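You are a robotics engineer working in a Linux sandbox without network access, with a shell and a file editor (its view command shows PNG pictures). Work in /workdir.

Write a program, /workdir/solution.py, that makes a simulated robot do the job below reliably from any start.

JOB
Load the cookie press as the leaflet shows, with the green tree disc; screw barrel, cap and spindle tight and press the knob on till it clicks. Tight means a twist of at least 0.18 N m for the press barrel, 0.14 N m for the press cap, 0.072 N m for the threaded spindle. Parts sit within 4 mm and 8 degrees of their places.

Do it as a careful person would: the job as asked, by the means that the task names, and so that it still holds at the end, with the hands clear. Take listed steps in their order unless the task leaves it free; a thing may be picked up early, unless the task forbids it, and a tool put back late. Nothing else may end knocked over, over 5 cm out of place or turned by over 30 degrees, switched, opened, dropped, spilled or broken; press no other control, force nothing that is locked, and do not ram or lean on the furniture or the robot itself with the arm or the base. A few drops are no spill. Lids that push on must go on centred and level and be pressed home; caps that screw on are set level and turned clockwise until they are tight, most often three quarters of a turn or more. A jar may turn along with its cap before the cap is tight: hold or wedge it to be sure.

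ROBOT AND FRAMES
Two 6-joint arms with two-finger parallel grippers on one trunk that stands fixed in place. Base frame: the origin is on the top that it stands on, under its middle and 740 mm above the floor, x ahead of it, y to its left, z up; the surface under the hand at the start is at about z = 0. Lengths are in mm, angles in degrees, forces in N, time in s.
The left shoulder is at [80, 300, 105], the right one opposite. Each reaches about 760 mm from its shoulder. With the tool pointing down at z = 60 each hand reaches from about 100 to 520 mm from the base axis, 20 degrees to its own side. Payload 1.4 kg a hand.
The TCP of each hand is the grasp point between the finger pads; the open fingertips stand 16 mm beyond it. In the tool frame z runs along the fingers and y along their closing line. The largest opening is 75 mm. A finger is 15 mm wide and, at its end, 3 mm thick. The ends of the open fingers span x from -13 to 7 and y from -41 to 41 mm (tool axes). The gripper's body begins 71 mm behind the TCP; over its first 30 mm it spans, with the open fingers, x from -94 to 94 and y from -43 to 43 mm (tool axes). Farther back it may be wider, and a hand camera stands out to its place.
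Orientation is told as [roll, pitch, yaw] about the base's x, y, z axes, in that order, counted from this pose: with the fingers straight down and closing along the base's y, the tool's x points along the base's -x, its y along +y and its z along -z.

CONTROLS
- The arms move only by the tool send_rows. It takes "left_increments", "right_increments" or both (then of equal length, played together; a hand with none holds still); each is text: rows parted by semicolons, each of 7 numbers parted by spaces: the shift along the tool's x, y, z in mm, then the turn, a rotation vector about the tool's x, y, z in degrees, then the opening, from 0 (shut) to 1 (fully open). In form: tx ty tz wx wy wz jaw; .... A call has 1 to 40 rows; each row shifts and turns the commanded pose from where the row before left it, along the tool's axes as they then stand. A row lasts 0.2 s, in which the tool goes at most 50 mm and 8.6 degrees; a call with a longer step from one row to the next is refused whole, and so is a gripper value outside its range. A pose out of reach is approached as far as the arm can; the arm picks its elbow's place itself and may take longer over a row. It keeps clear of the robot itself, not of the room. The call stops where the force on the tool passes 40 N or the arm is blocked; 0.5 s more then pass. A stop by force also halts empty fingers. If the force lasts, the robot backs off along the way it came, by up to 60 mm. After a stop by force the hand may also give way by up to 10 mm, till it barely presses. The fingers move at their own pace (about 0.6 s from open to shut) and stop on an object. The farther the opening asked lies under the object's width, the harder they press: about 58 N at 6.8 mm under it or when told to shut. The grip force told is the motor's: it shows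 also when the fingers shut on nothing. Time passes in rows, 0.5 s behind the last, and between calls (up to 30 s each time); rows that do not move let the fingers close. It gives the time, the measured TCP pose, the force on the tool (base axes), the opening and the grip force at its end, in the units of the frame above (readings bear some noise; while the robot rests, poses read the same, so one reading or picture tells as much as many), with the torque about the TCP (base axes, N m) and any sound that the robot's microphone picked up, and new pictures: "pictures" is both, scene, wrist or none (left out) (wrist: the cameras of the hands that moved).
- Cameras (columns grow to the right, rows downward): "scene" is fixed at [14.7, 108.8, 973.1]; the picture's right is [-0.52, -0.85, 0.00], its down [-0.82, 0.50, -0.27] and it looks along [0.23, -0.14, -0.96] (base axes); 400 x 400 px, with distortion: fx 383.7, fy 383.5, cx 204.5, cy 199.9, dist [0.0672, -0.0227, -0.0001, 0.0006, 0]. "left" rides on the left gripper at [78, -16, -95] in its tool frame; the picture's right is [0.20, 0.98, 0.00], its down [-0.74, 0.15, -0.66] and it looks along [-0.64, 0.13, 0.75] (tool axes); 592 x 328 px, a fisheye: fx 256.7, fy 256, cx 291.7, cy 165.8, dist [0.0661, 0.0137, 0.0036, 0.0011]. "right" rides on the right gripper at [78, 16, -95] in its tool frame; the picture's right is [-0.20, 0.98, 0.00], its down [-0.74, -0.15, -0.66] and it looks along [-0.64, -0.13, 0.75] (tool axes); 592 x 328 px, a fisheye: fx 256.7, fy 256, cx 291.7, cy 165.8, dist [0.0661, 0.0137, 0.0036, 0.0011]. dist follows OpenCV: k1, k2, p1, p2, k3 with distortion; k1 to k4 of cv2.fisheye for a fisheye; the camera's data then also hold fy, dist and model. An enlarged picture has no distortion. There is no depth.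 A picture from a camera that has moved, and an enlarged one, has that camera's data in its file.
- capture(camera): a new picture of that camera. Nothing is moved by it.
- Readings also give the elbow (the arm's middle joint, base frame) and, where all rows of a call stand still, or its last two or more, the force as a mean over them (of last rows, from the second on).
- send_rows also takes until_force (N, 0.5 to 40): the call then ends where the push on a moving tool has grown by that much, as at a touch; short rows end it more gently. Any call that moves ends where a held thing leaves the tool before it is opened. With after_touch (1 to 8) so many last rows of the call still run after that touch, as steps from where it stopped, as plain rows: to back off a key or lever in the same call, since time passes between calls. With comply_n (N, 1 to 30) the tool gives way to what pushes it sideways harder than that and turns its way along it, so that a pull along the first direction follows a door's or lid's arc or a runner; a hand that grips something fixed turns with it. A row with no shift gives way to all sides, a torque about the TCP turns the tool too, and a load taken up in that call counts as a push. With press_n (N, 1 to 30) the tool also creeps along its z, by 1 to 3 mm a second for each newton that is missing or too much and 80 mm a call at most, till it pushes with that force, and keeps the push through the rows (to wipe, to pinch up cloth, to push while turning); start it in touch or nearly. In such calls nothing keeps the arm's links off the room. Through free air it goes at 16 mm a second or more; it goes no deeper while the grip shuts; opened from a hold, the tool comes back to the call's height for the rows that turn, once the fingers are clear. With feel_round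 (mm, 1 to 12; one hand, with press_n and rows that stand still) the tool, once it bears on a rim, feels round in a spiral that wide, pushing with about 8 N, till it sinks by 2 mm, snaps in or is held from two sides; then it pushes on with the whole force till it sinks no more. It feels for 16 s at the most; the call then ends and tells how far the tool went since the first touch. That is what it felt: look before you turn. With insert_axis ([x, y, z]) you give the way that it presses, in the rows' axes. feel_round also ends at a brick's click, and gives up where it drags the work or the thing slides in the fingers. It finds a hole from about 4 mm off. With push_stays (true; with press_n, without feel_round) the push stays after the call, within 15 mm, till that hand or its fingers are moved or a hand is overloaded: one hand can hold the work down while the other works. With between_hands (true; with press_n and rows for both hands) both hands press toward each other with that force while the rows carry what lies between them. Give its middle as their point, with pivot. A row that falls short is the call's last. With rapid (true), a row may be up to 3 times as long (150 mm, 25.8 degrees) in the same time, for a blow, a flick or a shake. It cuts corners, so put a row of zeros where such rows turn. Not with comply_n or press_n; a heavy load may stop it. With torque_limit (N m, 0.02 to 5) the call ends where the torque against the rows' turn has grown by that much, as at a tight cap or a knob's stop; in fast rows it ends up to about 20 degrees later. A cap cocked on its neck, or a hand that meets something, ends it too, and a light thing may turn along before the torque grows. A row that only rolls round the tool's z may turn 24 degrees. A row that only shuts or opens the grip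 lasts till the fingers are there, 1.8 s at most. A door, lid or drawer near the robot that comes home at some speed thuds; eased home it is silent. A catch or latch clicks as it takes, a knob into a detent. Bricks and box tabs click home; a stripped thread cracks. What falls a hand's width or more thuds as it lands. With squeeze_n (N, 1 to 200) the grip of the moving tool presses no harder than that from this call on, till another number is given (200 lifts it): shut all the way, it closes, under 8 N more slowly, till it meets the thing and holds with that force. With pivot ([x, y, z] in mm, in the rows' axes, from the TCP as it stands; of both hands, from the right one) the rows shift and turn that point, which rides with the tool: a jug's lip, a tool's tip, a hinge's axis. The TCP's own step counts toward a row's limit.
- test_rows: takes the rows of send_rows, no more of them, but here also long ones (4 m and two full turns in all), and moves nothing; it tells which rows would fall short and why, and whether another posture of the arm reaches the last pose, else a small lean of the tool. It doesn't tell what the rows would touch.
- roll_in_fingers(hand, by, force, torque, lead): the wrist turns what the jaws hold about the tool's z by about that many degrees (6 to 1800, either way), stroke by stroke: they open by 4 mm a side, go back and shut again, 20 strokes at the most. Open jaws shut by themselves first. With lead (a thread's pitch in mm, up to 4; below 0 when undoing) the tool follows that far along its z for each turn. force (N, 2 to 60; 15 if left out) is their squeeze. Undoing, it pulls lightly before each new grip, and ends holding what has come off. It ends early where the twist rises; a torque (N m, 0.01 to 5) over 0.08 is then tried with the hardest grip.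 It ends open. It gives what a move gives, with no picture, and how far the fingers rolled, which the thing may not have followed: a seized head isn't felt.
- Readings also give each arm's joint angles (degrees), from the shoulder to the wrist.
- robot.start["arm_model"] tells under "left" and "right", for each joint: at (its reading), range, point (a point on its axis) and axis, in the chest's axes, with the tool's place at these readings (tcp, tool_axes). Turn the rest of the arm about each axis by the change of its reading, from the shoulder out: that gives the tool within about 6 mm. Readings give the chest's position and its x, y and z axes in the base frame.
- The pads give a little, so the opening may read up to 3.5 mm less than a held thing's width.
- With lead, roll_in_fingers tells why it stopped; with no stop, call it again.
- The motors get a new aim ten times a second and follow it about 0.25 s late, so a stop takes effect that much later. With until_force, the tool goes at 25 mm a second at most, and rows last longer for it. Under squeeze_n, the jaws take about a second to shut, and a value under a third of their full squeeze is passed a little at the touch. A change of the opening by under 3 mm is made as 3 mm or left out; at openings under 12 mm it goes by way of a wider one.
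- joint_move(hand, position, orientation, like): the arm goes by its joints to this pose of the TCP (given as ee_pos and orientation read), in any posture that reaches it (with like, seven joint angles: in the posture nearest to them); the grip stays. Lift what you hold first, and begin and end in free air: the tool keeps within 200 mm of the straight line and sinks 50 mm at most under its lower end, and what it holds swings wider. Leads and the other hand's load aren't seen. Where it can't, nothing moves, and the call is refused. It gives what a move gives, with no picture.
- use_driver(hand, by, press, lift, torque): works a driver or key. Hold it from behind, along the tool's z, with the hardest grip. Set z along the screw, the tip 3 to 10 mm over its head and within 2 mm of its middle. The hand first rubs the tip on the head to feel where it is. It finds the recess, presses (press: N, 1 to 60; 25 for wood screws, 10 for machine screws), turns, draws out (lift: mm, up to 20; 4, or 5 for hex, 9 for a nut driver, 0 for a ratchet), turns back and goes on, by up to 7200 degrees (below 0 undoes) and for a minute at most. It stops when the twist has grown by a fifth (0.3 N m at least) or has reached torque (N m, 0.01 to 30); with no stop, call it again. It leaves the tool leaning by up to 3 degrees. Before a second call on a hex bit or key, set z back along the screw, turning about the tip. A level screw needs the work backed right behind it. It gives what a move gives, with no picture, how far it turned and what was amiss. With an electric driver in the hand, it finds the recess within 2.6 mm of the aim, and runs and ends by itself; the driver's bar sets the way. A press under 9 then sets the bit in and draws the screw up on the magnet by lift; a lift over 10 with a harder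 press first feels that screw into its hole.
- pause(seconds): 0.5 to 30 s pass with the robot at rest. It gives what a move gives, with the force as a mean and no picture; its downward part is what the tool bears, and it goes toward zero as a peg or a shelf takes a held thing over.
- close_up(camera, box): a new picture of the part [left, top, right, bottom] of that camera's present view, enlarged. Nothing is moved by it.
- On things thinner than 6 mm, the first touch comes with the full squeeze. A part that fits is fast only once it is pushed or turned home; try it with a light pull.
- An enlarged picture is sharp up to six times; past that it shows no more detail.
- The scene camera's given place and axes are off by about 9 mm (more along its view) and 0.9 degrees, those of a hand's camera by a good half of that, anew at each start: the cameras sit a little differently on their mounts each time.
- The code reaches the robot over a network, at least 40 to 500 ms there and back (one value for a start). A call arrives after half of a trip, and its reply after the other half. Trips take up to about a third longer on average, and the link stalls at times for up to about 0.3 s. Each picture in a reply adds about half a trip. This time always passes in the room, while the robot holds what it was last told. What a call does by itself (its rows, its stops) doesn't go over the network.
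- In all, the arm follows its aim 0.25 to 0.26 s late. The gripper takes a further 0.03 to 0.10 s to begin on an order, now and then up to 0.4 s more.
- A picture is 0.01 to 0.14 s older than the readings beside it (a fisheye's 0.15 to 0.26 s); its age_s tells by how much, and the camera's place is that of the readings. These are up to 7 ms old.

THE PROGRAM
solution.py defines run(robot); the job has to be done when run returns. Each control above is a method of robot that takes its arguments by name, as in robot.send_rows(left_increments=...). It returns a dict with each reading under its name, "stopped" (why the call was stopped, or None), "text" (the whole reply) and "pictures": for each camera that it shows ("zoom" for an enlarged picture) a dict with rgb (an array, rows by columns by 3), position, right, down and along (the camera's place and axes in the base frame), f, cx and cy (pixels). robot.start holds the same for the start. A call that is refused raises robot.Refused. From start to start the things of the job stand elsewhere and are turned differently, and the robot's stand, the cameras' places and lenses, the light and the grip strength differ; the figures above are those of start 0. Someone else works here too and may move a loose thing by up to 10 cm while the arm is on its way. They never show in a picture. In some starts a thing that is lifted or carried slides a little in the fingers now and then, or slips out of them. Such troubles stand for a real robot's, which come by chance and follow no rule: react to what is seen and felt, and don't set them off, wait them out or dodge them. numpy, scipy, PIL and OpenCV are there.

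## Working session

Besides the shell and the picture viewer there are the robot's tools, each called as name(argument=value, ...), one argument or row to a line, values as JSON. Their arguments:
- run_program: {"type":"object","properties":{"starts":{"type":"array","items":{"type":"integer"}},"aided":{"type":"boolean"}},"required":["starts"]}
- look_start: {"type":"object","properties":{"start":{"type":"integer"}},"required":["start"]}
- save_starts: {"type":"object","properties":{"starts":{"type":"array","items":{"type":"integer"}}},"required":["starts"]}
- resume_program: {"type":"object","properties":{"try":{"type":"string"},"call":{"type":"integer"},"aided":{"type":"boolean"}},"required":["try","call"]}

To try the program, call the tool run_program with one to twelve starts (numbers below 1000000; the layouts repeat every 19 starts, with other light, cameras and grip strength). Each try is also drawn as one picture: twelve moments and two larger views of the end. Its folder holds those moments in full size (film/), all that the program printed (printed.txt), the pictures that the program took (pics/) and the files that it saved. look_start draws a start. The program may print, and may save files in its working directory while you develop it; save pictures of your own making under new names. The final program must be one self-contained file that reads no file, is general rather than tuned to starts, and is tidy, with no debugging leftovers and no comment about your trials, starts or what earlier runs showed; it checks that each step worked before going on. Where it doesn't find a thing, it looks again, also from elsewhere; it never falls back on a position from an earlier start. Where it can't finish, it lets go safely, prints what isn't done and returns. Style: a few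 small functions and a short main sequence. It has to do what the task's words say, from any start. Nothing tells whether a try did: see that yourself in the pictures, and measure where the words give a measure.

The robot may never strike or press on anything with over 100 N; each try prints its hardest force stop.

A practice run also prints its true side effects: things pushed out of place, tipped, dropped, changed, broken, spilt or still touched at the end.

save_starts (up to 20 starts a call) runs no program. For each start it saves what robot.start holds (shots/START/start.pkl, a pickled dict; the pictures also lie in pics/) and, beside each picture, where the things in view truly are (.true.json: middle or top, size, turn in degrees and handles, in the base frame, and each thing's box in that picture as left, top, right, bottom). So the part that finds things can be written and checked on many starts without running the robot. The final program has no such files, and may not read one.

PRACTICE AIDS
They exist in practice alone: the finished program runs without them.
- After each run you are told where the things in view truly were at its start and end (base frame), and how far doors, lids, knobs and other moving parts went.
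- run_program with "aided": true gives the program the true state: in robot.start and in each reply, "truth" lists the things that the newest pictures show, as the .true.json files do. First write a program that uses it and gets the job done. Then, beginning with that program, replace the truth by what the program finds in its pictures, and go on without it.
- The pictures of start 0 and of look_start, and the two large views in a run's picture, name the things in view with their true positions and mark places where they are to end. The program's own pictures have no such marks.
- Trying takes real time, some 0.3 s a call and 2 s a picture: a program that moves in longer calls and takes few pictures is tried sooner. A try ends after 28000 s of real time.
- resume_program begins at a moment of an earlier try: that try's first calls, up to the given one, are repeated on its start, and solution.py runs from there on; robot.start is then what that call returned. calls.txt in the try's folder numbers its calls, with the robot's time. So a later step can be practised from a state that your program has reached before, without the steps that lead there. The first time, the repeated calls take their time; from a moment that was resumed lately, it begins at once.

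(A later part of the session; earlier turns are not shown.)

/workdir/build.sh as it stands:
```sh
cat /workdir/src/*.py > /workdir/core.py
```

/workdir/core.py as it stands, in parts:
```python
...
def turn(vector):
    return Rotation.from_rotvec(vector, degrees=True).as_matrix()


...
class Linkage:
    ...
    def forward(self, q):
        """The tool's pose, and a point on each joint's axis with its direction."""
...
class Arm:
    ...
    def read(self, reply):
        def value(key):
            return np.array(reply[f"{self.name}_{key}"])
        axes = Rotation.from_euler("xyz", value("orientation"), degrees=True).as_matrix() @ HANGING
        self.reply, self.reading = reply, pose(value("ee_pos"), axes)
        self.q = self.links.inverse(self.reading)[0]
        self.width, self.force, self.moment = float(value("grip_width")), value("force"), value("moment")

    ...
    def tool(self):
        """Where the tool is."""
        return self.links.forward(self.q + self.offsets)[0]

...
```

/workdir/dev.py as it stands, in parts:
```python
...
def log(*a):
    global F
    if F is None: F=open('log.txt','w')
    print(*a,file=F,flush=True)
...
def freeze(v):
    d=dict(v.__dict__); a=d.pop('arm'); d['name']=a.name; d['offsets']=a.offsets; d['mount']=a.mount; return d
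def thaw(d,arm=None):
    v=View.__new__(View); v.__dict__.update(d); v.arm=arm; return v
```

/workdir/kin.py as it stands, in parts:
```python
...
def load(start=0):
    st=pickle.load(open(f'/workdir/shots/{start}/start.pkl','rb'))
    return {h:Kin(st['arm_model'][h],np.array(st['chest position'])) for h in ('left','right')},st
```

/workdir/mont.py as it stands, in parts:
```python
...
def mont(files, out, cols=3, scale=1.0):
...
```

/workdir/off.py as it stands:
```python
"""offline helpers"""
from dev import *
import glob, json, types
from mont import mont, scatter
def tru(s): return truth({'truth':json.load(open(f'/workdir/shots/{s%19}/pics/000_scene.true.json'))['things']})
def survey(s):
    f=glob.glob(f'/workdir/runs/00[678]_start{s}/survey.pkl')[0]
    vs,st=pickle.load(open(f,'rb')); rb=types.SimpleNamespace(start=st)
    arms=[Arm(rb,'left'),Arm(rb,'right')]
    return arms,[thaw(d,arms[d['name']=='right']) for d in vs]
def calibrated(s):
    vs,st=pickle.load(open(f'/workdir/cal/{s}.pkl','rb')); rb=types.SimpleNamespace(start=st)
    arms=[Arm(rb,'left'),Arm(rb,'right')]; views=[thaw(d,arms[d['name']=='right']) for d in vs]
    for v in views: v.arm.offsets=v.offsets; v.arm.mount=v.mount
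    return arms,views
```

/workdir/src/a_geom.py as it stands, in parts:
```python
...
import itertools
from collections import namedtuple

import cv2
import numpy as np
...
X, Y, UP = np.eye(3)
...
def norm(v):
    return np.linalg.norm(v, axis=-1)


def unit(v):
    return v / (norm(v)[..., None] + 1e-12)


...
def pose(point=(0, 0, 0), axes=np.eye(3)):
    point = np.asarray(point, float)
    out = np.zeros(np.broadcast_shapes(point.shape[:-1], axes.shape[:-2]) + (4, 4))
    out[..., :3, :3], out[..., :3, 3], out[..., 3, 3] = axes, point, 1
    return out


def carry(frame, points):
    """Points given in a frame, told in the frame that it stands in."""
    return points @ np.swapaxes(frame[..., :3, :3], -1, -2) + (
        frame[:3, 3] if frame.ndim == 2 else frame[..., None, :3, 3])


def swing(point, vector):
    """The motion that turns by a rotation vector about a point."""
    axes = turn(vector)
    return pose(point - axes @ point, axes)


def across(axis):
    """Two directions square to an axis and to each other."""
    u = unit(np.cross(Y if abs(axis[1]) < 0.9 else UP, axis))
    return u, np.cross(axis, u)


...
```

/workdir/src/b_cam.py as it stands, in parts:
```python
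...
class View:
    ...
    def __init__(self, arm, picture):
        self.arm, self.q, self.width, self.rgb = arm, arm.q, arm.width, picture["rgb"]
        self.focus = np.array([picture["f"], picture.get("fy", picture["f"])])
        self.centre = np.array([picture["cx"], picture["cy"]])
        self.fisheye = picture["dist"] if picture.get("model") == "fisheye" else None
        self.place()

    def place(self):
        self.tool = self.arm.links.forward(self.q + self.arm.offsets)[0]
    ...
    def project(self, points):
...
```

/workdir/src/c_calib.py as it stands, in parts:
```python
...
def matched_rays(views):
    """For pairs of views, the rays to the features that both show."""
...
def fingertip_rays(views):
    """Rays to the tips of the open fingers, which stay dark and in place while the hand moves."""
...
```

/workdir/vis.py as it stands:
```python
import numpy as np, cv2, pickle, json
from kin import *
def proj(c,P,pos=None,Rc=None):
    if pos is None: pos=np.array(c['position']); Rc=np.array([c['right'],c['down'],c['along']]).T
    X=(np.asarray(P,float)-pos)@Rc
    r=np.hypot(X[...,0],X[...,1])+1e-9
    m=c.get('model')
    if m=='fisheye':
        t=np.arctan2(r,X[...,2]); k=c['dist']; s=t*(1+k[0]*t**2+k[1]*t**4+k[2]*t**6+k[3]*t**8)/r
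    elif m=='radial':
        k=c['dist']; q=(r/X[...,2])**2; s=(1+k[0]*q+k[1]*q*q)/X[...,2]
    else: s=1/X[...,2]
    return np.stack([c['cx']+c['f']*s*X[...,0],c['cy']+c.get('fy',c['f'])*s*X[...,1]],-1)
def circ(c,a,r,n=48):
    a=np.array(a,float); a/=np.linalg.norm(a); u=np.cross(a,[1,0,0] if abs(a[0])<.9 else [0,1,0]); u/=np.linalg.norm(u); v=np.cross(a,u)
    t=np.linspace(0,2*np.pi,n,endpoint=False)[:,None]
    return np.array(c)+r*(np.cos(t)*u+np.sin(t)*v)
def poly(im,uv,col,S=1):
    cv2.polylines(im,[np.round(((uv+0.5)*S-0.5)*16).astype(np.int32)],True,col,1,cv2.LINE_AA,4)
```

View /workdir/tmp/a.png

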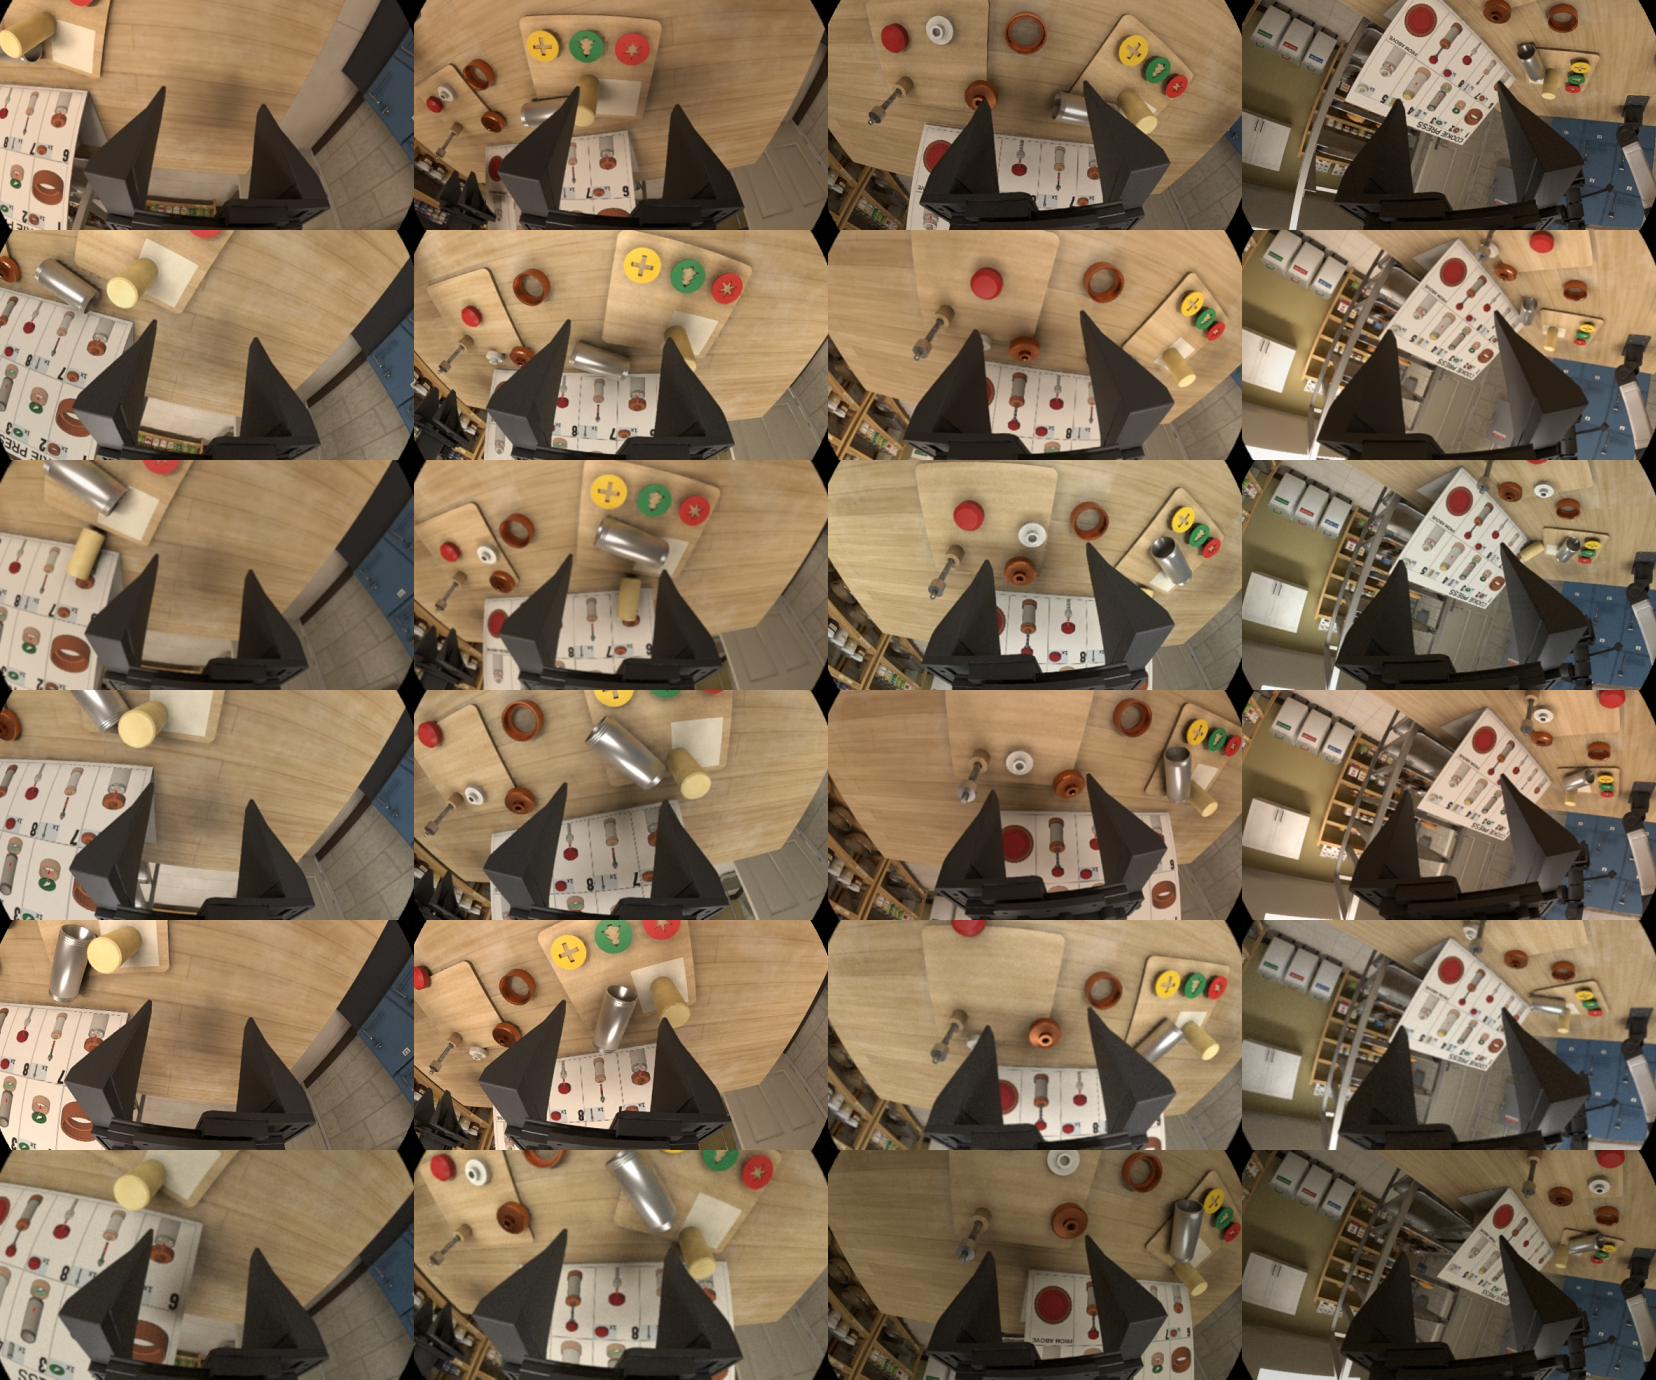

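```bash
cd /workdir && cat > src/a_parts.py <<'E'
# ---------------------------------------------------------------- parts

# Half sections as (radius, height) corners, counterclockwise.
SECTIONS = {
    "ring": [(19.5, 0), (27.7, 0), (27.7, 22), (25.2, 22), (24.2, 21), (24.2, 6), (19.5, 6)],
    "disc": [(0, 0), (23.5, 0), (23.5, 2), (0, 2)],
    "barrel": [(21.5, 0), (23.3, 0), (23.3, 105), (21.5, 105)],
    "dough": [(0, 0), (17.3, 0), (19.3, 2), (19.3, 77), (17.3, 79), (0, 79)],
    "piston": [(0, 0), (20.5, 0), (20.5, 11), (10, 11), (10, 23), (6, 23), (6, 11), (0, 11)],
    "cap": [(24.2, 0), (27.7, 0), (27.7, 14), (26, 16), (10, 16), (10, 26), (5.2, 26), (5.2, 12), (24.2, 12)],
    "spindle": [(0, 0), (4.7, 0), (4.7, 82), (11, 82), (11, 96), (4, 96), (4, 108), (0, 108)],
    "knob": [(0, 0), (22, 0), (22, 15), (16, 21), (0, 21)],
}


class Part:
    """A turned body. Its frame stands at the middle of its foot, with z along its axis."""
    GRAIN, BORDER = 0.25, 4

    def __init__(self, name, section=None, frame=None):
        self.name, self.frame = name, frame
        self.section = np.array(SECTIONS[name] if section is None else section, float)
        self.radius, self.height = self.section.max(0)
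        self.limit = np.array([self.radius, self.height + self.BORDER]) + self.BORDER
        solid = np.zeros((self.limit / self.GRAIN).astype(int)[::-1] + 2, np.uint8)
        cv2.fillPoly(solid, [np.rint((self.section + [0, self.BORDER]) / self.GRAIN).astype(np.int32)], 1)
        self.field = (ndimage.distance_transform_edt(1 - solid) - ndimage.distance_transform_edt(solid)) * self.GRAIN

    @property
    def axis(self):
        return self.frame[:3, 2]

    def at(self, height):
        return self.frame[:3, 3] + height * self.axis

    @property
    def middle(self):
        return self.at(self.height / 2)

    def gap(self, points):
        """How far points lie outside of the body."""
        offset = points - self.frame[:3, 3]
        height = offset @ self.axis
        radius = np.sqrt(np.abs(np.einsum("...i,...i", offset, offset) - height ** 2))
        r, h = np.minimum(radius, self.limit[0]), np.clip(height + self.BORDER, 0, self.limit[1])
        near = self.field[(h / self.GRAIN + 0.5).astype(int), (r / self.GRAIN + 0.5).astype(int)]
        return near + np.hypot(radius - r, height + self.BORDER - h)

    def edges(self, eye, spacing):
        """Points on the creases and on the outline as seen from the eye, with the edges' directions."""
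        eye = carry(np.linalg.inv(self.frame), eye)
        points, directions = [], []
        for (r, h), (r2, h2) in zip(self.section, np.roll(self.section, -1, 0)):
            around = np.linspace(0, 2 * np.pi, int(2 * np.pi * r / spacing), endpoint=False)
            out = np.c_[np.cos(around), np.sin(around), 0 * around]
            points.append(r * out + h * UP)
            directions.append(np.cross(UP, out))
            if h == h2 or r + r2 == 0:
                continue
            grazing = (r + (eye[2] - h) * (r2 - r) / (h2 - h)) / norm(eye[:2])
            share = np.linspace(0, 1, int(abs(h2 - h) / spacing) + 2)[1:-1, None]
            for side in (-1, 1) if abs(grazing) < 1 else ():
                around = np.arctan2(eye[1], eye[0]) + side * np.arccos(grazing)
                out = np.array([np.cos(around), np.sin(around), 0])
                along = (r2 - r) * out + (h2 - h) * UP
                points.append(r * out + h * UP + share * along)
                directions.append(unit(along) + 0 * share)
        return carry(self.frame, np.concatenate(points)), np.concatenate(directions) @ self.frame[:3, :3].T

    def hides(self, points, eye):
        """Which points the body hides from the eye."""
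        toward, walked = unit(eye - points), np.full(len(points), 0.5)
        hidden = np.zeros(len(points), bool)
        for _ in range(40):
            gap = self.gap(points + walked[:, None] * toward)
            hidden |= gap < -0.4
            walked = np.minimum(walked + np.maximum(0.6 * gap, 0.2 + 0.15 * walked.clip(0, 8)), norm(eye - points))
        return hidden


def standing(point, axis=UP):
    """A frame at a point, with z along an axis."""
    return pose(point, np.column_stack([*across(axis), axis]))


# ---------------------------------------------------------------- the hand

# A finger's cuts: the tool's z, from x, to x, and the thickness.
FINGER = np.array([(15.5, 3, 7, 3), (0, -11, 7, 6), (-30, -28, 7, 13), (-55, -55, 7, 19), (-71, -94, 7, 22)])


def finger_corners(width):
    """The corners of both fingers' cuts at an opening, in the tool's frame."""
    return np.array([[[(x, side * (width / 2 + y), z) for x in (back, front) for y in (0, thick)]
                      for z, back, front, thick in FINGER] for side in (-1, 1)])


E
cat > src/e_fit.py <<'E'
# ---------------------------------------------------------------- fitting parts to pictures

def evidence(part, view, others, reach):
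    """For each edge point that the view shows: how the picture changes across it, within reach mm.

    Returns the edge strengths by offset, and how a small shift and turn of the part move each point.
    """
    points, directions = part.edges(view.eye, 2.0)
    pixels = view.project(points)
    seen = view.clear(pixels)
    for body in [part, *others]:
        if seen.any():
            seen[seen] = ~body.hides(points[seen], view.eye)
    points, directions, pixels = points[seen], directions[seen], pixels[seen]
    normals = unit(np.cross(directions, view.eye - points))
    along = view.project(points + directions) - pixels
    square = unit(along) @ [[0, 1], [-1, 0]]
    scale = np.sum((view.project(points + normals) - pixels) * square, -1)
    offsets = np.linspace(-reach, reach, BINS)
    spots = pixels[:, None] + (square * scale[:, None])[:, None] * offsets[:, None]
    if not len(points):
        return np.zeros((0, BINS)), np.zeros((0, 6))
    blur = max(np.median(np.abs(scale)) * reach / 16, 0.6 * view.grain)
    gx, gy = (np.stack([ndimage.map_coordinates(layer, spots.T[::-1], order=1).T for layer in slopes], -1)
              for slopes in view.slopes(blur))
    crossing = norm(gx * square[:, None, :1] + gy * square[:, None, 1:])
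    running = norm(gy * square[:, None, :1] - gx * square[:, None, 1:])
    strength = np.maximum(crossing - 1.5 * running, 0) * view.clear(spots)
    return np.sqrt(strength / (strength + 0.15)), np.c_[normals, np.radians(np.cross(points - part.middle, normals))]


BINS = 81


def fit(part, views, spread, others=(), rounds=(1, 0.5, 0.25, 0.12), seed=0):
    """Moves a part to where its edges best meet those in the views.

    spread is how far it may lie off: the shifts along and the turns about the base's axes.
    Returns the mean strength of its edges there.
    """
    random, spread = np.random.default_rng(seed), np.array(spread, float)
    gone = np.zeros(6)
    for share in rounds:
        scatter = spread * share
        reach = max(2.5 * scatter[:3].max() + np.radians(scatter[3:].max()) * part.height / 2, 1.5)
        strength, slopes = map(np.concatenate, zip(*(evidence(part, view, others, reach) for view in views)))
        if len(strength) < 20:
            return 0.0
        usual = np.percentile(strength, 30, axis=1, keepdims=True)
        table = np.pad(strength - usual, ((0, 0), (1, 1))).astype(np.float32)
        slopes = (slopes * (BINS - 1) / 2 / reach).astype(np.float32)
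        step, cover = np.zeros(6), np.diag(scatter ** 2)
        for _ in range(8):
            steps = random.multivariate_normal(step, cover, 400, method="eigh")
            bins = np.clip(steps.astype(np.float32) @ slopes.T + (BINS + 2) / 2, 0, BINS + 1).astype(int)
            merit = table[np.arange(len(table)), bins].mean(1)
            best = steps[np.argsort(merit - 0.002 * np.sum(((gone + steps) / (spread + 1e-9)) ** 2, -1))[-30:]]
            step, cover = best.mean(0), np.cov(best.T) + 0.05 * cover
        gone += step
        part.frame = pose(step[:3]) @ swing(part.middle, step[3:]) @ part.frame
    return float(np.median(merit))


E
python - <<'E'
import re
s=open('/workdir/src/b_cam.py').read()
s=s.replace('''        self.place()

    def place''','''        self.grain = self.focus[0] / arm.lens["f"] / 2 if self.fisheye is None else 1.0
        self.place()

    def place''')
s=s.rstrip()+'''

    @cached_property
    def fingers(self):
        """The pixels that the fingers cover."""
        mask = np.zeros(self.rgb.shape[:2], np.uint8)
        for cuts in self.project(carry(self.tool, finger_corners(self.width + 1.5))):
            for lower, upper in zip(cuts, cuts[1:]):
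                corners = np.concatenate([lower, upper]).clip(-9000, 9000)
                cv2.fillConvexPoly(mask, cv2.convexHull(corners.astype(np.int32)), 1)
        return ndimage.distance_transform_edt(1 - mask) < 0.012 * self.focus[0] if mask.any() else mask > 0

    def clear(self, pixels):
        """Which pixels lie in the picture and beside the fingers."""
        inside = self.inside(pixels)
        columns, rows = np.moveaxis(np.where(inside[..., None], pixels + 0.5, 0).astype(int), -1, 0)
        return inside & ~self.fingers[rows, columns]

    @cached_property
    def tones(self):
        """Brightness and two hues, on scales that shade and colour cast only shift."""
        red, green, blue = np.moveaxis(np.log(self.rgb + np.float32(12)), -1, 0)
        return np.stack([(red + green + blue) / 3, 1.5 * (red - green), 1.2 * (green - blue)])

    def slopes(self, blur):
        """The tones' steps to the right and downward, at a blur in pixels."""
        smooth = [cv2.GaussianBlur(layer, (0, 0), blur) * np.float32(2.5 * blur / 8) for layer in self.tones]
        return [[cv2.Sobel(layer, -1, *way) for layer in smooth] for way in ((1, 0), (0, 1))]


'''
open('/workdir/src/b_cam.py','w').write(s)
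s=open('/workdir/src/a_geom.py').read()
s=s.replace('from collections import namedtuple\n','from collections import namedtuple\nfrom functools import cached_property\n')
open('/workdir/src/a_geom.py','w').write(s)
s=open('/workdir/dev.py').read()
s=s.replace("d=dict(v.__dict__); a=d.pop('arm');","d={k:x for k,x in v.__dict__.items() if k not in ('tones','fingers','hues')}; a=d.pop('arm');")
s=s.replace("v.arm=arm; return v","v.arm=arm; v.grain=d.get('grain',1.0); return v")
s+='''
def true_part(T,name,yawsign=1):
    t=T[name]; p=Part(name); c=np.array(t['centre'],float); ax=UP
    p.frame=standing(c-ax*p.height/2,ax); return p
def draw(view,parts,scale=1,col=(0,255,255),fing=False):
    im=cv2.resize(view.rgb[...,::-1].copy(),None,fx=scale,fy=scale,interpolation=cv2.INTER_CUBIC)
    if fing:
        m=cv2.resize(view.fingers.astype(np.uint8),None,fx=scale,fy=scale); cv2.drawContours(im,cv2.findContours(m,cv2.RETR_LIST,cv2.CHAIN_APPROX_NONE)[0],-1,(255,0,255),1)
    for p in parts:
        P,_=p.edges(view.eye,2.0); px=view.project(P); ok=view.clear(px)
        for b in parts: ok&=~b.hides(P,view.eye)
        for u in (px[ok]+0.5)*scale-0.5: cv2.circle(im,tuple(int(v) for v in u*8),6,col,-1,cv2.LINE_AA,3)
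    return im
'''
open('/workdir/dev.py','w').write(s)
E
sh build.sh; cat > tmp/v.py <<'E'
import sys; sys.path.insert(0,'/workdir')
from off import *
ims=[]
for s in (1,4,9):
    arms,views=calibrated(s); T=tru(s)
    parts=[true_part(T,n) for n in SECTIONS if T[n]['tilt']<1]
    ims+=[draw(views[i],parts,1.4,fing=True) for i in (2,9)]
mont(ims,'tmp/a.png',2,1)
E
python tmp/v.py
```

```text
(no output)
```

View /workdir/tmp/a.png

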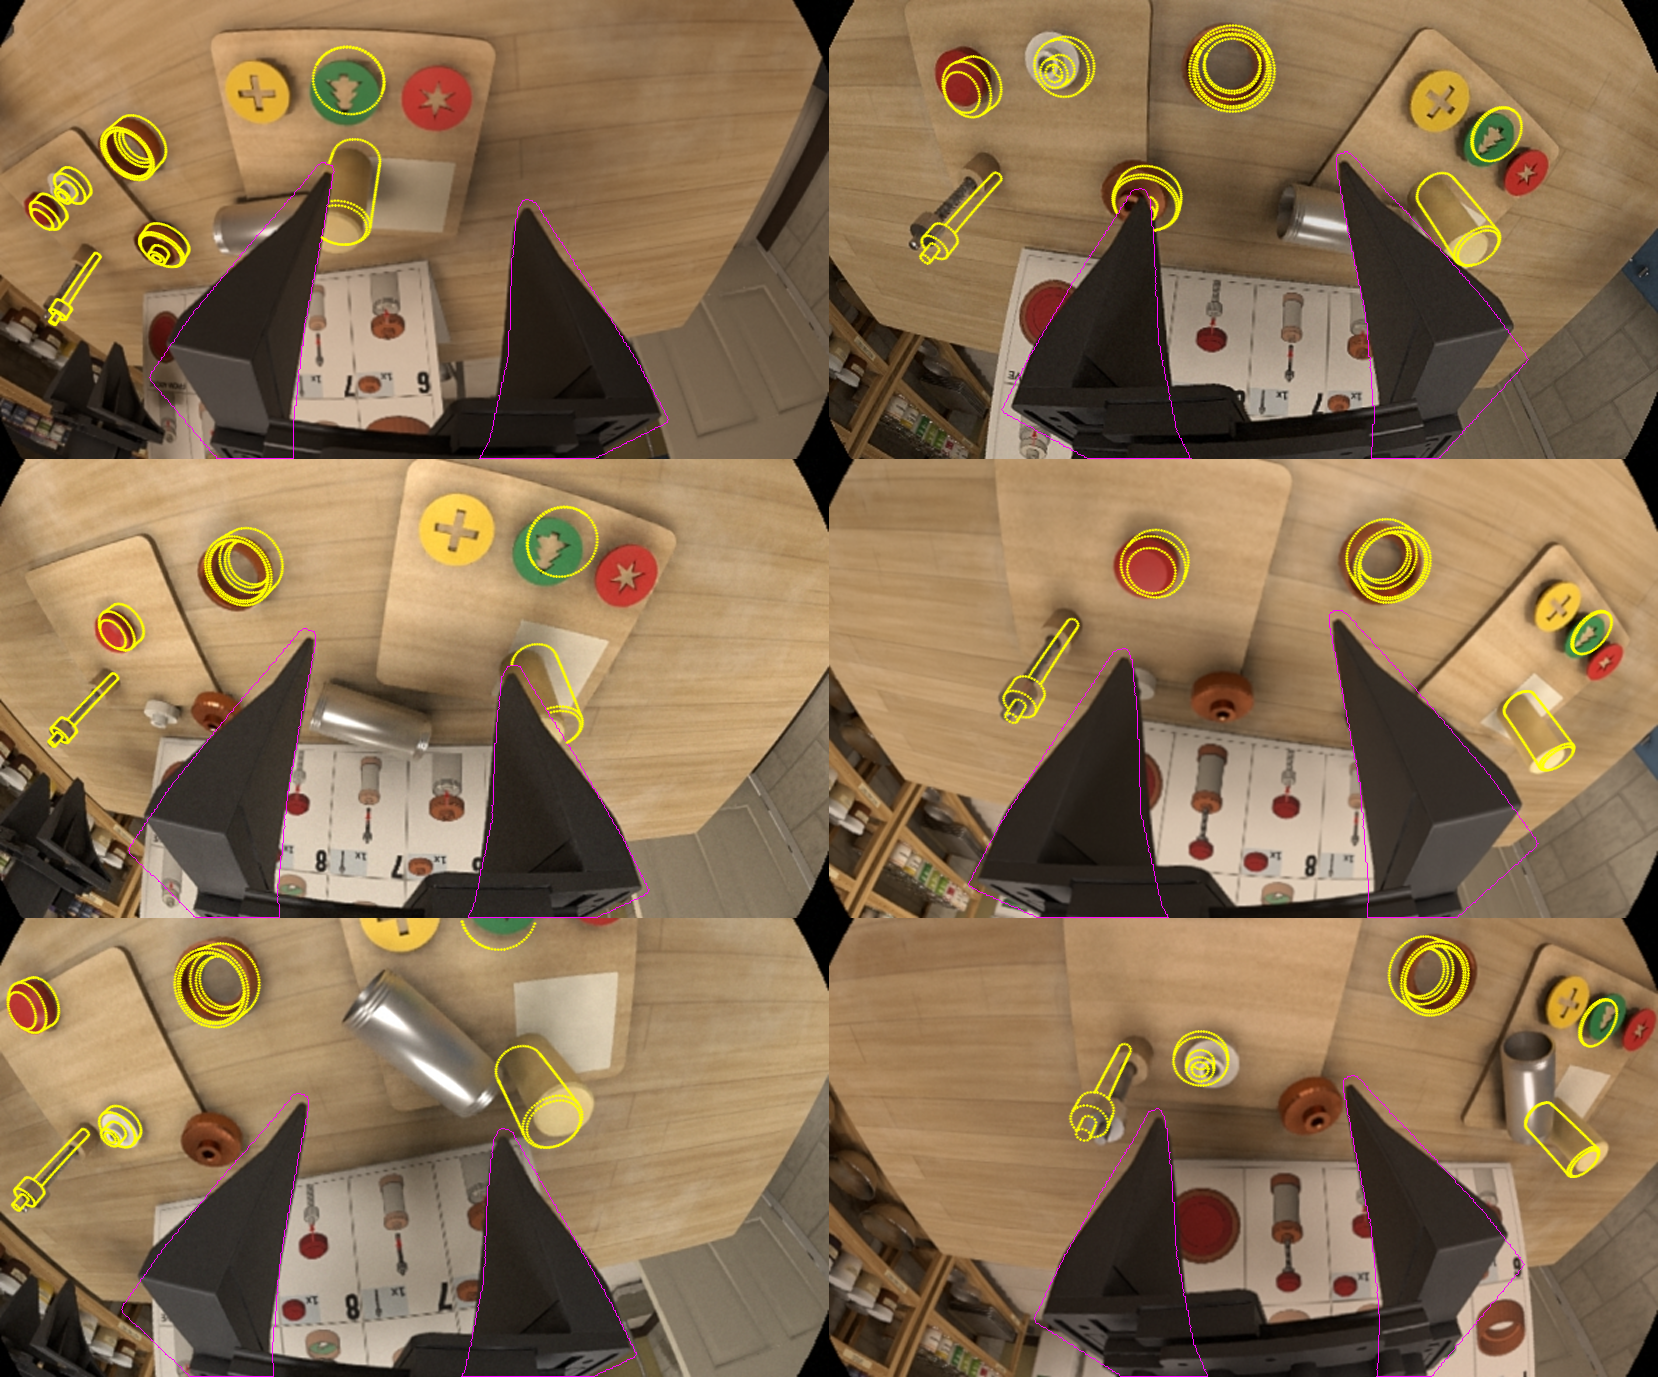

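```bash
cd /workdir && cat > t_abs.py <<'E'
from off import *
import sys
for s in map(int,sys.argv[1:]):
    arms,views=calibrated(s); T=tru(s); out=[]
    for n in ('ring','disc','knob','cap','dough'):
        if T[n]['tilt']>1: continue
        r=[]
        for a in arms:
            p=true_part(T,n); f0=p.frame.copy(); t=time.time()
            m=fit(p,[v for v in views if v.arm is a],[6,6,4,0.1,0.1,0.1]); r+=[np.round(p.frame[:3,3]-f0[:3,3],1),round(m,2)]
        print(s,n,*r,round(time.time()-t,1))
E
export OMP_NUM_THREADS=1; python t_abs.py 1 4 9 > tmp/o1 & python t_abs.py 0 2 8 >tmp/o2; wait; cat tmp/o1 tmp/o2
```

```text
1 ring [ 0.1 -6.1 -1.7] 0.08 [-1.1 -5.3  1.7] 0.09 0.7
1 disc [ 7.3 -5.5  0.3] 0.06 [ 6.  -5.4  0.7] 0.04 0.3
1 knob [-7.6 -8.6 -0.8] 0.05 [-8.1 -7.  -0.2] 0.12 0.3
1 cap [ -1.8 -12.3  -0.4] 0.1 [ -3.2 -10.3  -1.7] 0.1 0.5
1 dough [ 6.8 -8.4 -0.6] 0.12 [ 5.2 -9.1 -0.4] 0.14 0.4
4 ring [ 4.9 -9.1 -1.1] 0.09 [ 4.3 -4.5 -1.4] 0.07 0.5
4 disc [ 7.6 -9.8 -0.1] 0.07 [ 6.8 -5.6  0.6] 0.03 0.2
4 knob [ 2.6 -9.7  0.7] 0.07 [ 3.1 -5.1 -0.4] 0.1 0.2
4 dough [ 7.4 -9.9 -2.3] 0.12 [ 7.2 -5.7 -2.2] 0.07 0.3
9 ring [-3.8 -0.8 -2.1] 0.09 [-3.4  8.7 -1.4] 0.08 0.5
9 disc [-8.8  2.   1.6] 0.09 [-8.5  4.8  2.4] 0.03 0.2
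9 knob [1.2 1.8 2.9] 0.07 [0.  4.5 3.8] 0.09 0.1
9 dough [-9.   5.9  0.9] 0.15 [-8.9  4.7  1.1] 0.06 0.3
0 ring [ 3.6 -4.4  0.2] 0.09 [ 3.8 -0.5 -2.3] 0.1 0.7
0 disc [ 8.4 -4.6  0.3] 0.08 [ 7.8 -4.6  2.3] 0.03 0.2
0 cap [ 0.8 -6.2 -0.8] 0.08 [ 0.3 -6.3 -0.7] 0.12 0.7
0 dough [10.1 -6.2 -0.9] 0.14 [ 9.2 -5.6 -0.8] 0.08 0.4
2 ring [ -4.  -10.6   0.8] 0.08 [-3.6 -3.  -2.1] 0.08 0.5
2 disc [  1.9 -11.7   1.5] 0.07 [ 1.1 -5.2  1.1] 0.04 0.2
2 knob [ -9.1 -13.    1.8] 0.07 [-10.3  -5.8   3. ] 0.1 0.2
2 cap [-10.1 -12.4   1.8] 0.08 [ -9.9 -10.    0.8] 0.1 0.4
2 dough [  3.3 -14.1   0. ] 0.12 [ 3.6 -8.4 -0.7] 0.05 0.4
8 ring [-8.4 -1.8 -0.2] 0.08 [-7.9  1.3 -2.5] 0.08 0.6
8 disc [-5.6 -1.3  1.5] 0.05 [-6.1 -0.8  1.5] 0.04 0.2
8 cap [-9.5 -4.  -0.9] 0.08 [-9.6 -3.6 -0.6] 0.09 0.4
8 dough [-4.7 -2.7  0.6] 0.1 [-5.  -2.1 -0.2] 0.06 0.3
```

```bash
cd /workdir && cat > tmp/v.py <<'E'
import sys; sys.path.insert(0,'/workdir')
from off import *
for s in (0,1,2,9):
    vs,st=pickle.load(open(f'cal/{s}.pkl','rb'))
    print(s,st['chest position'],st['chest axes'])
    for h in ('left','right'):
        m=st['arm_model'][h]; print(h,np.array(m['point']).ravel(),m['tcp'],st[h+'_ee_pos'])
E
python tmp/v.py; cat errfit2.py | head -70
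```

```text
0 [-0.1, 0.1, 105.1] [[1.0, 0.0, 0.0], [0.0, 1.0, 0.0], [0.0, 0.0, 1.0]]
left [ 60.  300.  -40.9  80.  299.9   0.   80.  299.9   0.  190.7 299.4 239.7 441.6 298.3 265.6 481.7 298.1 192.  442.6 298.  156.3] [399.8, 296.8, 24.9] [399.8, 296.8, 130.0]
right [  60.  -300.   -40.9   80.  -299.9    0.    80.  -299.9    0.   191.1 -299.4  239.5  442.  -298.2  266.3  481.9 -298.1  192.5  442.6 -298.   157. ] [399.4, -296.5, 25.7] [399.4, -296.6, 130.7]
1 [0.0, -0.0, 105.0] [[1.0, 0.0, 0.0], [0.0, 1.0, 0.0], [0.0, 0.0, 1.0]]
left [ 60.  300.  -40.9  80.  299.9   0.   80.  299.9   0.  191.1 299.5 239.5 441.9 298.5 266.4 481.5 298.3 192.4 442.  298.2 157.1] [398.1, 296.7, 26.1] [398.1, 296.7, 131.0]
right [  60.  -300.   -40.9   80.  -299.9    0.    80.  -299.9    0.   190.8 -299.4  239.7  441.6 -298.3  266.3  481.6 -298.2  192.6  442.4 -298.1  157.1] [399.4, -296.7, 25.7] [399.3, -296.6, 130.7]
2 [0.1, 0.0, 105.1] [[1.0, 0.0, 0.0], [0.0, 1.0, 0.0], [0.0, 0.0, 1.0]]
left [ 60.  300.  -40.9  80.  299.9   0.   80.  299.9   0.  190.4 299.4 239.8 441.4 298.2 265.5 481.5 298.  191.9 442.2 297.9 156.2] [399.3, 296.2, 24.9] [399.4, 296.2, 130.0]
right [  60.  -300.   -40.9   80.  -299.9    0.    80.  -299.9    0.   190.5 -299.2  239.8  441.3 -297.8  266.5  481.4 -297.6  192.8  442.2 -297.6  157.2] [399.3, -296.5, 25.9] [399.3, -296.4, 131.0]
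9 [-0.2, 0.0, 105.0] [[1.0, 0.0, 0.0], [0.0, 1.0, 0.0], [0.0, 0.0, 1.0]]
left [ 60.  300.  -40.9  80.  299.9   0.   80.  299.9   0.   98.8 299.7 263.4 351.  298.2 265.5 391.  297.9 191.8 351.7 297.8 156.2] [308.6, 296.1, 25.0] [308.7, 296.1, 129.9]
right [  60.  -300.   -40.9   80.  -299.9    0.    80.  -299.9    0.   191.2 -299.5  239.5  442.  -298.6  266.1  482.  -298.5  192.4  442.7 -298.3  156.8] [399.5, -296.7, 25.6] [399.6, -296.8, 130.6]
from vis import *
from scipy.optimize import least_squares
from mont import *
np.set_printoptions(precision=2,suppress=True,linewidth=200)
S=[[] for _ in range(12)]
for run in ('runs/005_start2','runs/005_start8','runs/005_start11'):
    V,P,R,X,cnt,st=pickle.load(open(run+'/ba.pkl','rb'))
    K={h:Kin(st['arm_model'][h],np.array(st['chest position'])) for h in ('left','right')}
    prev=None
    for v in V:
        p,Rr,PP,AA=K[v['h']].fk(v['q'],True); v['PP']=PP; v['AA']=AA
        coms=[(1,0.5*(PP[1]+PP[2]),1.4),(2,0.5*(PP[2]+PP[3]),1.0),(3,PP[4],0.45),(4,PP[5],0.4),(5,p+Rr@[-40,0,-85],0.7)]
        v['g']=np.array([sum(m*9.81e-3*np.cross(c-PP[j],[0,0,-1])@AA[j] for l,c,m in coms if l>=j) for j in range(6)])
        v['dq']=v['q']-(prev if prev is not None else v['q']); prev=v['q']
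        v['J']=np.r_[np.radians(np.cross(AA,v['pos']-PP)).T,4*AA.T]
    def res(x):
        out=[]; G=rotv(x[3:6])
        for i,v in enumerate(V):
            y=x[7:19] if v['h']=='left' else x[19:31]
            Pw=(1+x[6]/100)*G@(P[i]-[200,0,250])+[200,0,250]+x[:3]
            e=np.r_[Pw-v['pos']-v['R']@y[:3],4*(Rot.from_matrix(G@R[i]@v['Rc'].T).as_rotvec(degrees=True)-v['R']@y[3:6])]
            out.append(np.linalg.solve(v['J'].T@v['J']+0.3*np.eye(6),v['J'].T@(e-v['J']@y[6:12])))
        return np.r_[np.ravel(out),0.01*x]
    s=least_squares(res,np.zeros(31),max_nfev=6); r=s.fun[:-31].reshape(-1,6); print(r.std(0))
    for j in range(6):
        S[j].append(([v['g'][j] for v in V],r[:,j])); S[6+j].append(([v['dq'][j] for v in V],r[:,j]))
mont([scatter(s,f'j{i%6+1} '+('grav' if i<6 else 'move'),ylim=(-.7,.7)) for i,s in enumerate(S)],'tmp/c.png',6)
```

```bash
cd /workdir && cat > t_base.py <<'E'
from off import *
import sys
def calibrate2(arms, views, bs, bt):
    pairs = list(matched_rays(views))
    tips = [fingertip_rays([v for v in views if v.arm is arm]) for arm in arms]
    mounts = [arm.mount for arm in arms]; N=17
    spread = np.concatenate([[1.5, 0.7, 1, 2.5, 2.5, 2.5, 5, 5, 5, 0.5, 0.5, 0.5,bs,bs,bs,bt,bt]] * len(arms)
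                            + [[0.12, 0.08, 0.1, 0.2, 0.2, 0.2]] * len(views))
    owner = [arms.index(view.arm) for view in views]
    columns = [np.r_[N * k:N * k + N, N * len(arms) + 6 * i + np.arange(6)] for i, k in enumerate(owner)]
    def mount(k, x): return pose(mounts[k][:3, 3] + x[..., 6:9], turn(x[..., 9:12]) @ mounts[k][:3, :3])
    def base(k,x): return pose(x[...,12:15])@swing(arms[k].links.points[0],np.concatenate([x[...,15:17],0*x[...,:1]],-1))
    def nudged(x): return x + 1e-3 * np.eye(len(x) + 1, len(x), -1)
    def add(where, misses, tolerance, weight):
        slope = (misses[1:] - misses[0]) / 1e-3
        weighted = slope * weight / (1 + (misses[0] / tolerance) ** 2) ** 2
        np.add.at(curvature, np.ix_(where, where), weighted @ slope.T)
        np.add.at(gradient, where, weighted @ misses[0])
    x = np.zeros(len(spread))
    for tolerance in np.r_[np.geomspace(4, 0.2, 12), 0.2, 0.2,0.2,0.2]:
        curvature, gradient = np.diag(spread ** -2), x / spread ** 2
        frames = []
        for view, k, where in zip(views, owner, columns):
            y = nudged(x[where])
            frames.append(base(k,y)@view.arm.links.forward(view.q + y[:, :6] + y[:, N:])[0] @ mount(k, y))
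        cost=0
        for i, j, a, b in pairs:
            one, other = frames[i][np.r_[0:N+7, [0] * (N+6)]], frames[j][np.r_[[0] * (N+7), 1:N+7]]
            bb = unit(other[:, None, :3, 3] - one[:, None, :3, 3])
            a, b = a @ np.swapaxes(one[:, :3, :3], 1, 2), b @ np.swapaxes(other[:, :3, :3], 1, 2)
            gap = np.sum(np.cross(a, b) * bb, -1) / np.hypot(norm(np.cross(a, bb)), norm(np.cross(b, bb)))
            add(np.r_[columns[i], columns[j]], np.degrees(gap), tolerance, 0.3 / tolerance ** 2)
        for k, seen in enumerate(tips):
            where = np.arange(N * k, N * k + 12)
            expected = unit(carry(np.linalg.inv(mount(k, nudged(x[where]))), FINGERTIPS))
            add(where, np.degrees(expected - seen).reshape(13, -1), 10 * tolerance, TIPW)
        x -= np.linalg.solve(curvature, gradient)
    for view,k,where in zip(views,owner,columns):
        y=x[where]; view.tool=base(k,y)@view.arm.links.forward(view.q + y[:6] + y[N:])[0]; view.frame=view.tool@mount(k,y); view.eye=view.frame[:3,3]
    return x[:2*N].reshape(2,N), np.sum((x/spread)[2*N:]**2)
for s in map(int,sys.argv[1:]):
  for bs,bt in ((0.01,0.01),(6,0.01),(6,0.7)):
    arms,views=survey(s); T=tru(s)
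    x,c=calibrate2(arms,views,bs,bt); print(s,bs,bt,'play chi2',round(c),'\n',np.round(x[:,[0,1,2,3,4,5,12,13,14,15,16]],1))
    D=[];A=[];B=[]
    for n in ('ring','disc','knob','cap','dough'):
        if T[n]['tilt']>1: continue
        r=[]
        for a in arms:
            p=true_part(T,n); f0=p.frame.copy()
            m=fit(p,[v for v in views if v.arm is a],[7,7,4,0.1,0.1,0.1]); r+=[p.frame[:3,3]]
        D.append(r[0]-r[1]); A.append(f0[:3,3]); B.append((r[0]+r[1])/2)
    print('   L-R',np.round(D,1).tolist(),'\n   err',np.round(np.array(B)-A,1).tolist())
E
export OMP_NUM_THREADS=1; python t_base.py 4 9 > tmp/o1 & python t_base.py 0 2  >tmp/o2; wait; cat tmp/o1 tmp/o2
```

```text
4 0.01 0.01 play chi2 26 
 [[-0.7  0.7 -0.5 -1.8 -4.6  2.4 -0.   0.  -0.   0.   0. ]
 [-0.7  0.8 -0.4 -0.   0.1 -2.9  0.  -0.   0.  -0.  -0. ]]
   L-R [[0.6, -4.6, 0.2], [0.7, -4.1, -0.6], [-0.4, -4.7, 1.0], [0.3, -4.0, -0.2]] 
   err [[4.6, -6.8, -1.3], [7.2, -7.8, 0.3], [3.0, -7.5, 0.1], [7.2, -8.0, -2.2]]
4 6 0.01 play chi2 20 
 [[-0.5  0.7 -0.5 -1.9 -4.6  2.4  0.   3.9 -0.2  0.   0. ]
 [-0.5  1.  -0.5  0.   0.  -2.9 -0.  -3.9  0.2 -0.  -0. ]]
   L-R [[-1.1, -1.7, 1.9], [2.0, -0.4, -0.7], [-1.6, -0.9, 0.9], [1.6, -0.9, -0.5]] 
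   err [[4.4, -5.9, -2.1], [6.3, -6.9, -0.0], [2.3, -8.0, -0.1], [6.6, -7.2, -2.4]]
4 6 0.7 play chi2 14 
 [[-0.7  0.5 -0.4 -2.1 -4.7  2.5 -0.1  2.7  0.5  0.4  0.2]
 [-0.7  0.9 -0.5 -0.  -0.  -2.7  0.1 -2.7 -0.5 -0.4 -0.2]]
   L-R [[-1.0, -3.8, 1.9], [0.1, -1.7, 0.1], [0.4, -3.7, -0.0], [-0.5, -1.9, 1.1]] 
   err [[5.6, -6.4, -3.2], [7.9, -7.6, -1.4], [3.4, -8.6, -1.3], [8.0, -7.8, -3.7]]
9 0.01 0.01 play chi2 18 
 [[-1.3  0.4  0.1  2.4  0.7 -0.   0.   0.  -0.   0.   0. ]
 [ 0.9  0.7 -0.7 -0.7 -1.7  1.2 -0.  -0.   0.  -0.  -0. ]]
   L-R [[-0.2, -9.3, -1.4], [-0.4, -3.0, -0.5], [1.1, -2.9, -0.9], [-0.0, 1.2, -0.2]] 
   err [[-3.6, 3.9, -1.7], [-8.7, 3.6, 1.9], [0.6, 3.1, 3.3], [-9.0, 5.3, 1.0]]
9 6 0.01 play chi2 15 
 [[-0.8  0.5 -0.2  2.6  0.7  0.   2.1  2.6 -1.   0.   0. ]
 [ 0.6  0.8 -0.6 -0.8 -1.7  1.3 -2.1 -2.6  1.  -0.  -0. ]]
   L-R [[-0.6, -6.9, 0.4], [0.4, -0.5, -0.5], [0.6, 0.2, -0.8], [-0.2, 0.4, 0.9]] 
   err [[-3.9, 3.5, -2.3], [-7.9, 3.5, 1.7], [-0.9, 2.1, 3.3], [-7.3, 6.0, 0.2]]
9 6 0.7 play chi2 13 
 [[-0.8  0.3 -0.1  2.6  0.6  0.   2.   2.4 -0.7  0.2  0.1]
 [ 0.6  0.7 -0.6 -0.8 -1.7  1.3 -2.  -2.4  0.7 -0.1 -0.1]]
   L-R [[-0.4, -7.1, -0.7], [-0.2, -1.2, 0.1], [0.8, -0.1, -0.6], [-0.7, 0.0, 1.3]] 
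   err [[-3.7, 3.2, -2.3], [-7.5, 3.4, 1.5], [-0.7, 2.4, 2.9], [-7.0, 5.8, 0.1]]
0 0.01 0.01 play chi2 13 
 [[ 0.9  0.6 -0.7 -2.1 -0.9 -0.7 -0.   0.  -0.   0.   0. ]
 [-1.2  0.8 -0.3  0.8  0.8  1.6  0.  -0.   0.  -0.  -0. ]]
   L-R [[-0.2, -3.9, 2.7], [0.6, -0.0, -1.9], [0.6, -0.2, -0.5], [1.0, -0.5, -0.2]] 
   err [[3.7, -2.4, -1.1], [8.1, -4.6, 1.3], [0.6, -6.5, -0.9], [9.7, -5.9, -0.8]]
0 6 0.01 play chi2 10 
 [[ 0.6  0.7 -0.9 -2.  -0.9 -0.7 -2.   2.2 -0.7  0.   0. ]
 [-0.7  0.8 -0.2  0.7  0.8  1.7  2.  -2.2  0.7 -0.  -0. ]]
   L-R [[-0.3, -1.0, 2.4], [1.3, 2.6, -2.4], [0.2, 1.6, -0.6], [2.1, 2.1, -0.8]] 
   err [[3.6, -1.7, -0.9], [6.5, -3.5, 1.1], [1.6, -5.3, -1.1], [8.0, -4.4, -0.9]]
0 6 0.7 play chi2 9 
 [[ 0.6  0.5 -0.7 -2.1 -1.  -0.6 -2.   1.7 -0.2  0.2  0.1]
 [-0.7  0.8 -0.2  0.7  0.8  1.7  2.  -1.7  0.3 -0.2 -0.1]]
   L-R [[-0.2, -1.8, 2.5], [0.4, 1.6, -1.5], [1.0, 0.6, -1.1], [1.0, 1.7, 0.0]] 
   err [[3.8, -1.6, -1.5], [6.7, -3.7, 0.6], [1.8, -5.4, -1.6], [8.1, -4.7, -1.1]]
2 0.01 0.01 play chi2 18 
 [[ 0.4  0.4 -0.6 -0.7 -3.5  3.5 -0.   0.   0.   0.   0. ]
 [-1.9  0.3  0.1  3.1 -0.1 -0.9  0.  -0.  -0.  -0.  -0. ]]
   L-R [[-0.4, -7.4, 2.8], [0.8, -6.2, 0.2], [1.1, -7.3, -1.2], [-0.1, -2.8, 0.5], [-0.2, -5.4, 0.6]] 
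   err [[-3.8, -6.9, -0.6], [1.5, -8.5, 1.4], [-9.7, -9.5, 2.4], [-9.9, -11.5, 1.2], [3.3, -11.4, -0.2]]
2 6 0.01 play chi2 16 
 [[ 0.1  0.4 -0.4 -0.9 -3.5  3.5 -2.2  2.4  0.7  0.   0. ]
 [-1.3  0.4 -0.1  3.1 -0.1 -0.9  2.2 -2.4 -0.7 -0.  -0. ]]
   L-R [[-0.3, -4.9, 2.4], [1.3, -3.5, 0.2], [0.3, -4.9, -0.9], [-0.5, -0.8, 0.7], [0.9, -2.7, 0.1]] 
   err [[-3.6, -5.8, -1.3], [0.4, -6.8, 0.8], [-8.2, -8.7, 1.6], [-8.3, -10.0, 0.3], [2.0, -9.1, -0.6]]
2 6 0.7 play chi2 15 
 [[ 0.1  0.3 -0.4 -0.9 -3.5  3.6 -2.3  2.3  0.7  0.1  0.1]
 [-1.4  0.4 -0.1  3.1 -0.1 -0.8  2.3 -2.3 -0.7 -0.2 -0.1]]
   L-R [[-0.6, -5.5, 2.7], [0.7, -3.9, 0.8], [0.4, -5.6, -0.8], [-0.5, -1.0, 0.8], [0.3, -3.0, 0.6]] 
   err [[-3.4, -5.9, -1.6], [0.6, -6.9, 0.3], [-8.0, -8.9, 1.4], [-8.2, -10.1, 0.2], [2.3, -9.3, -1.2]]
```

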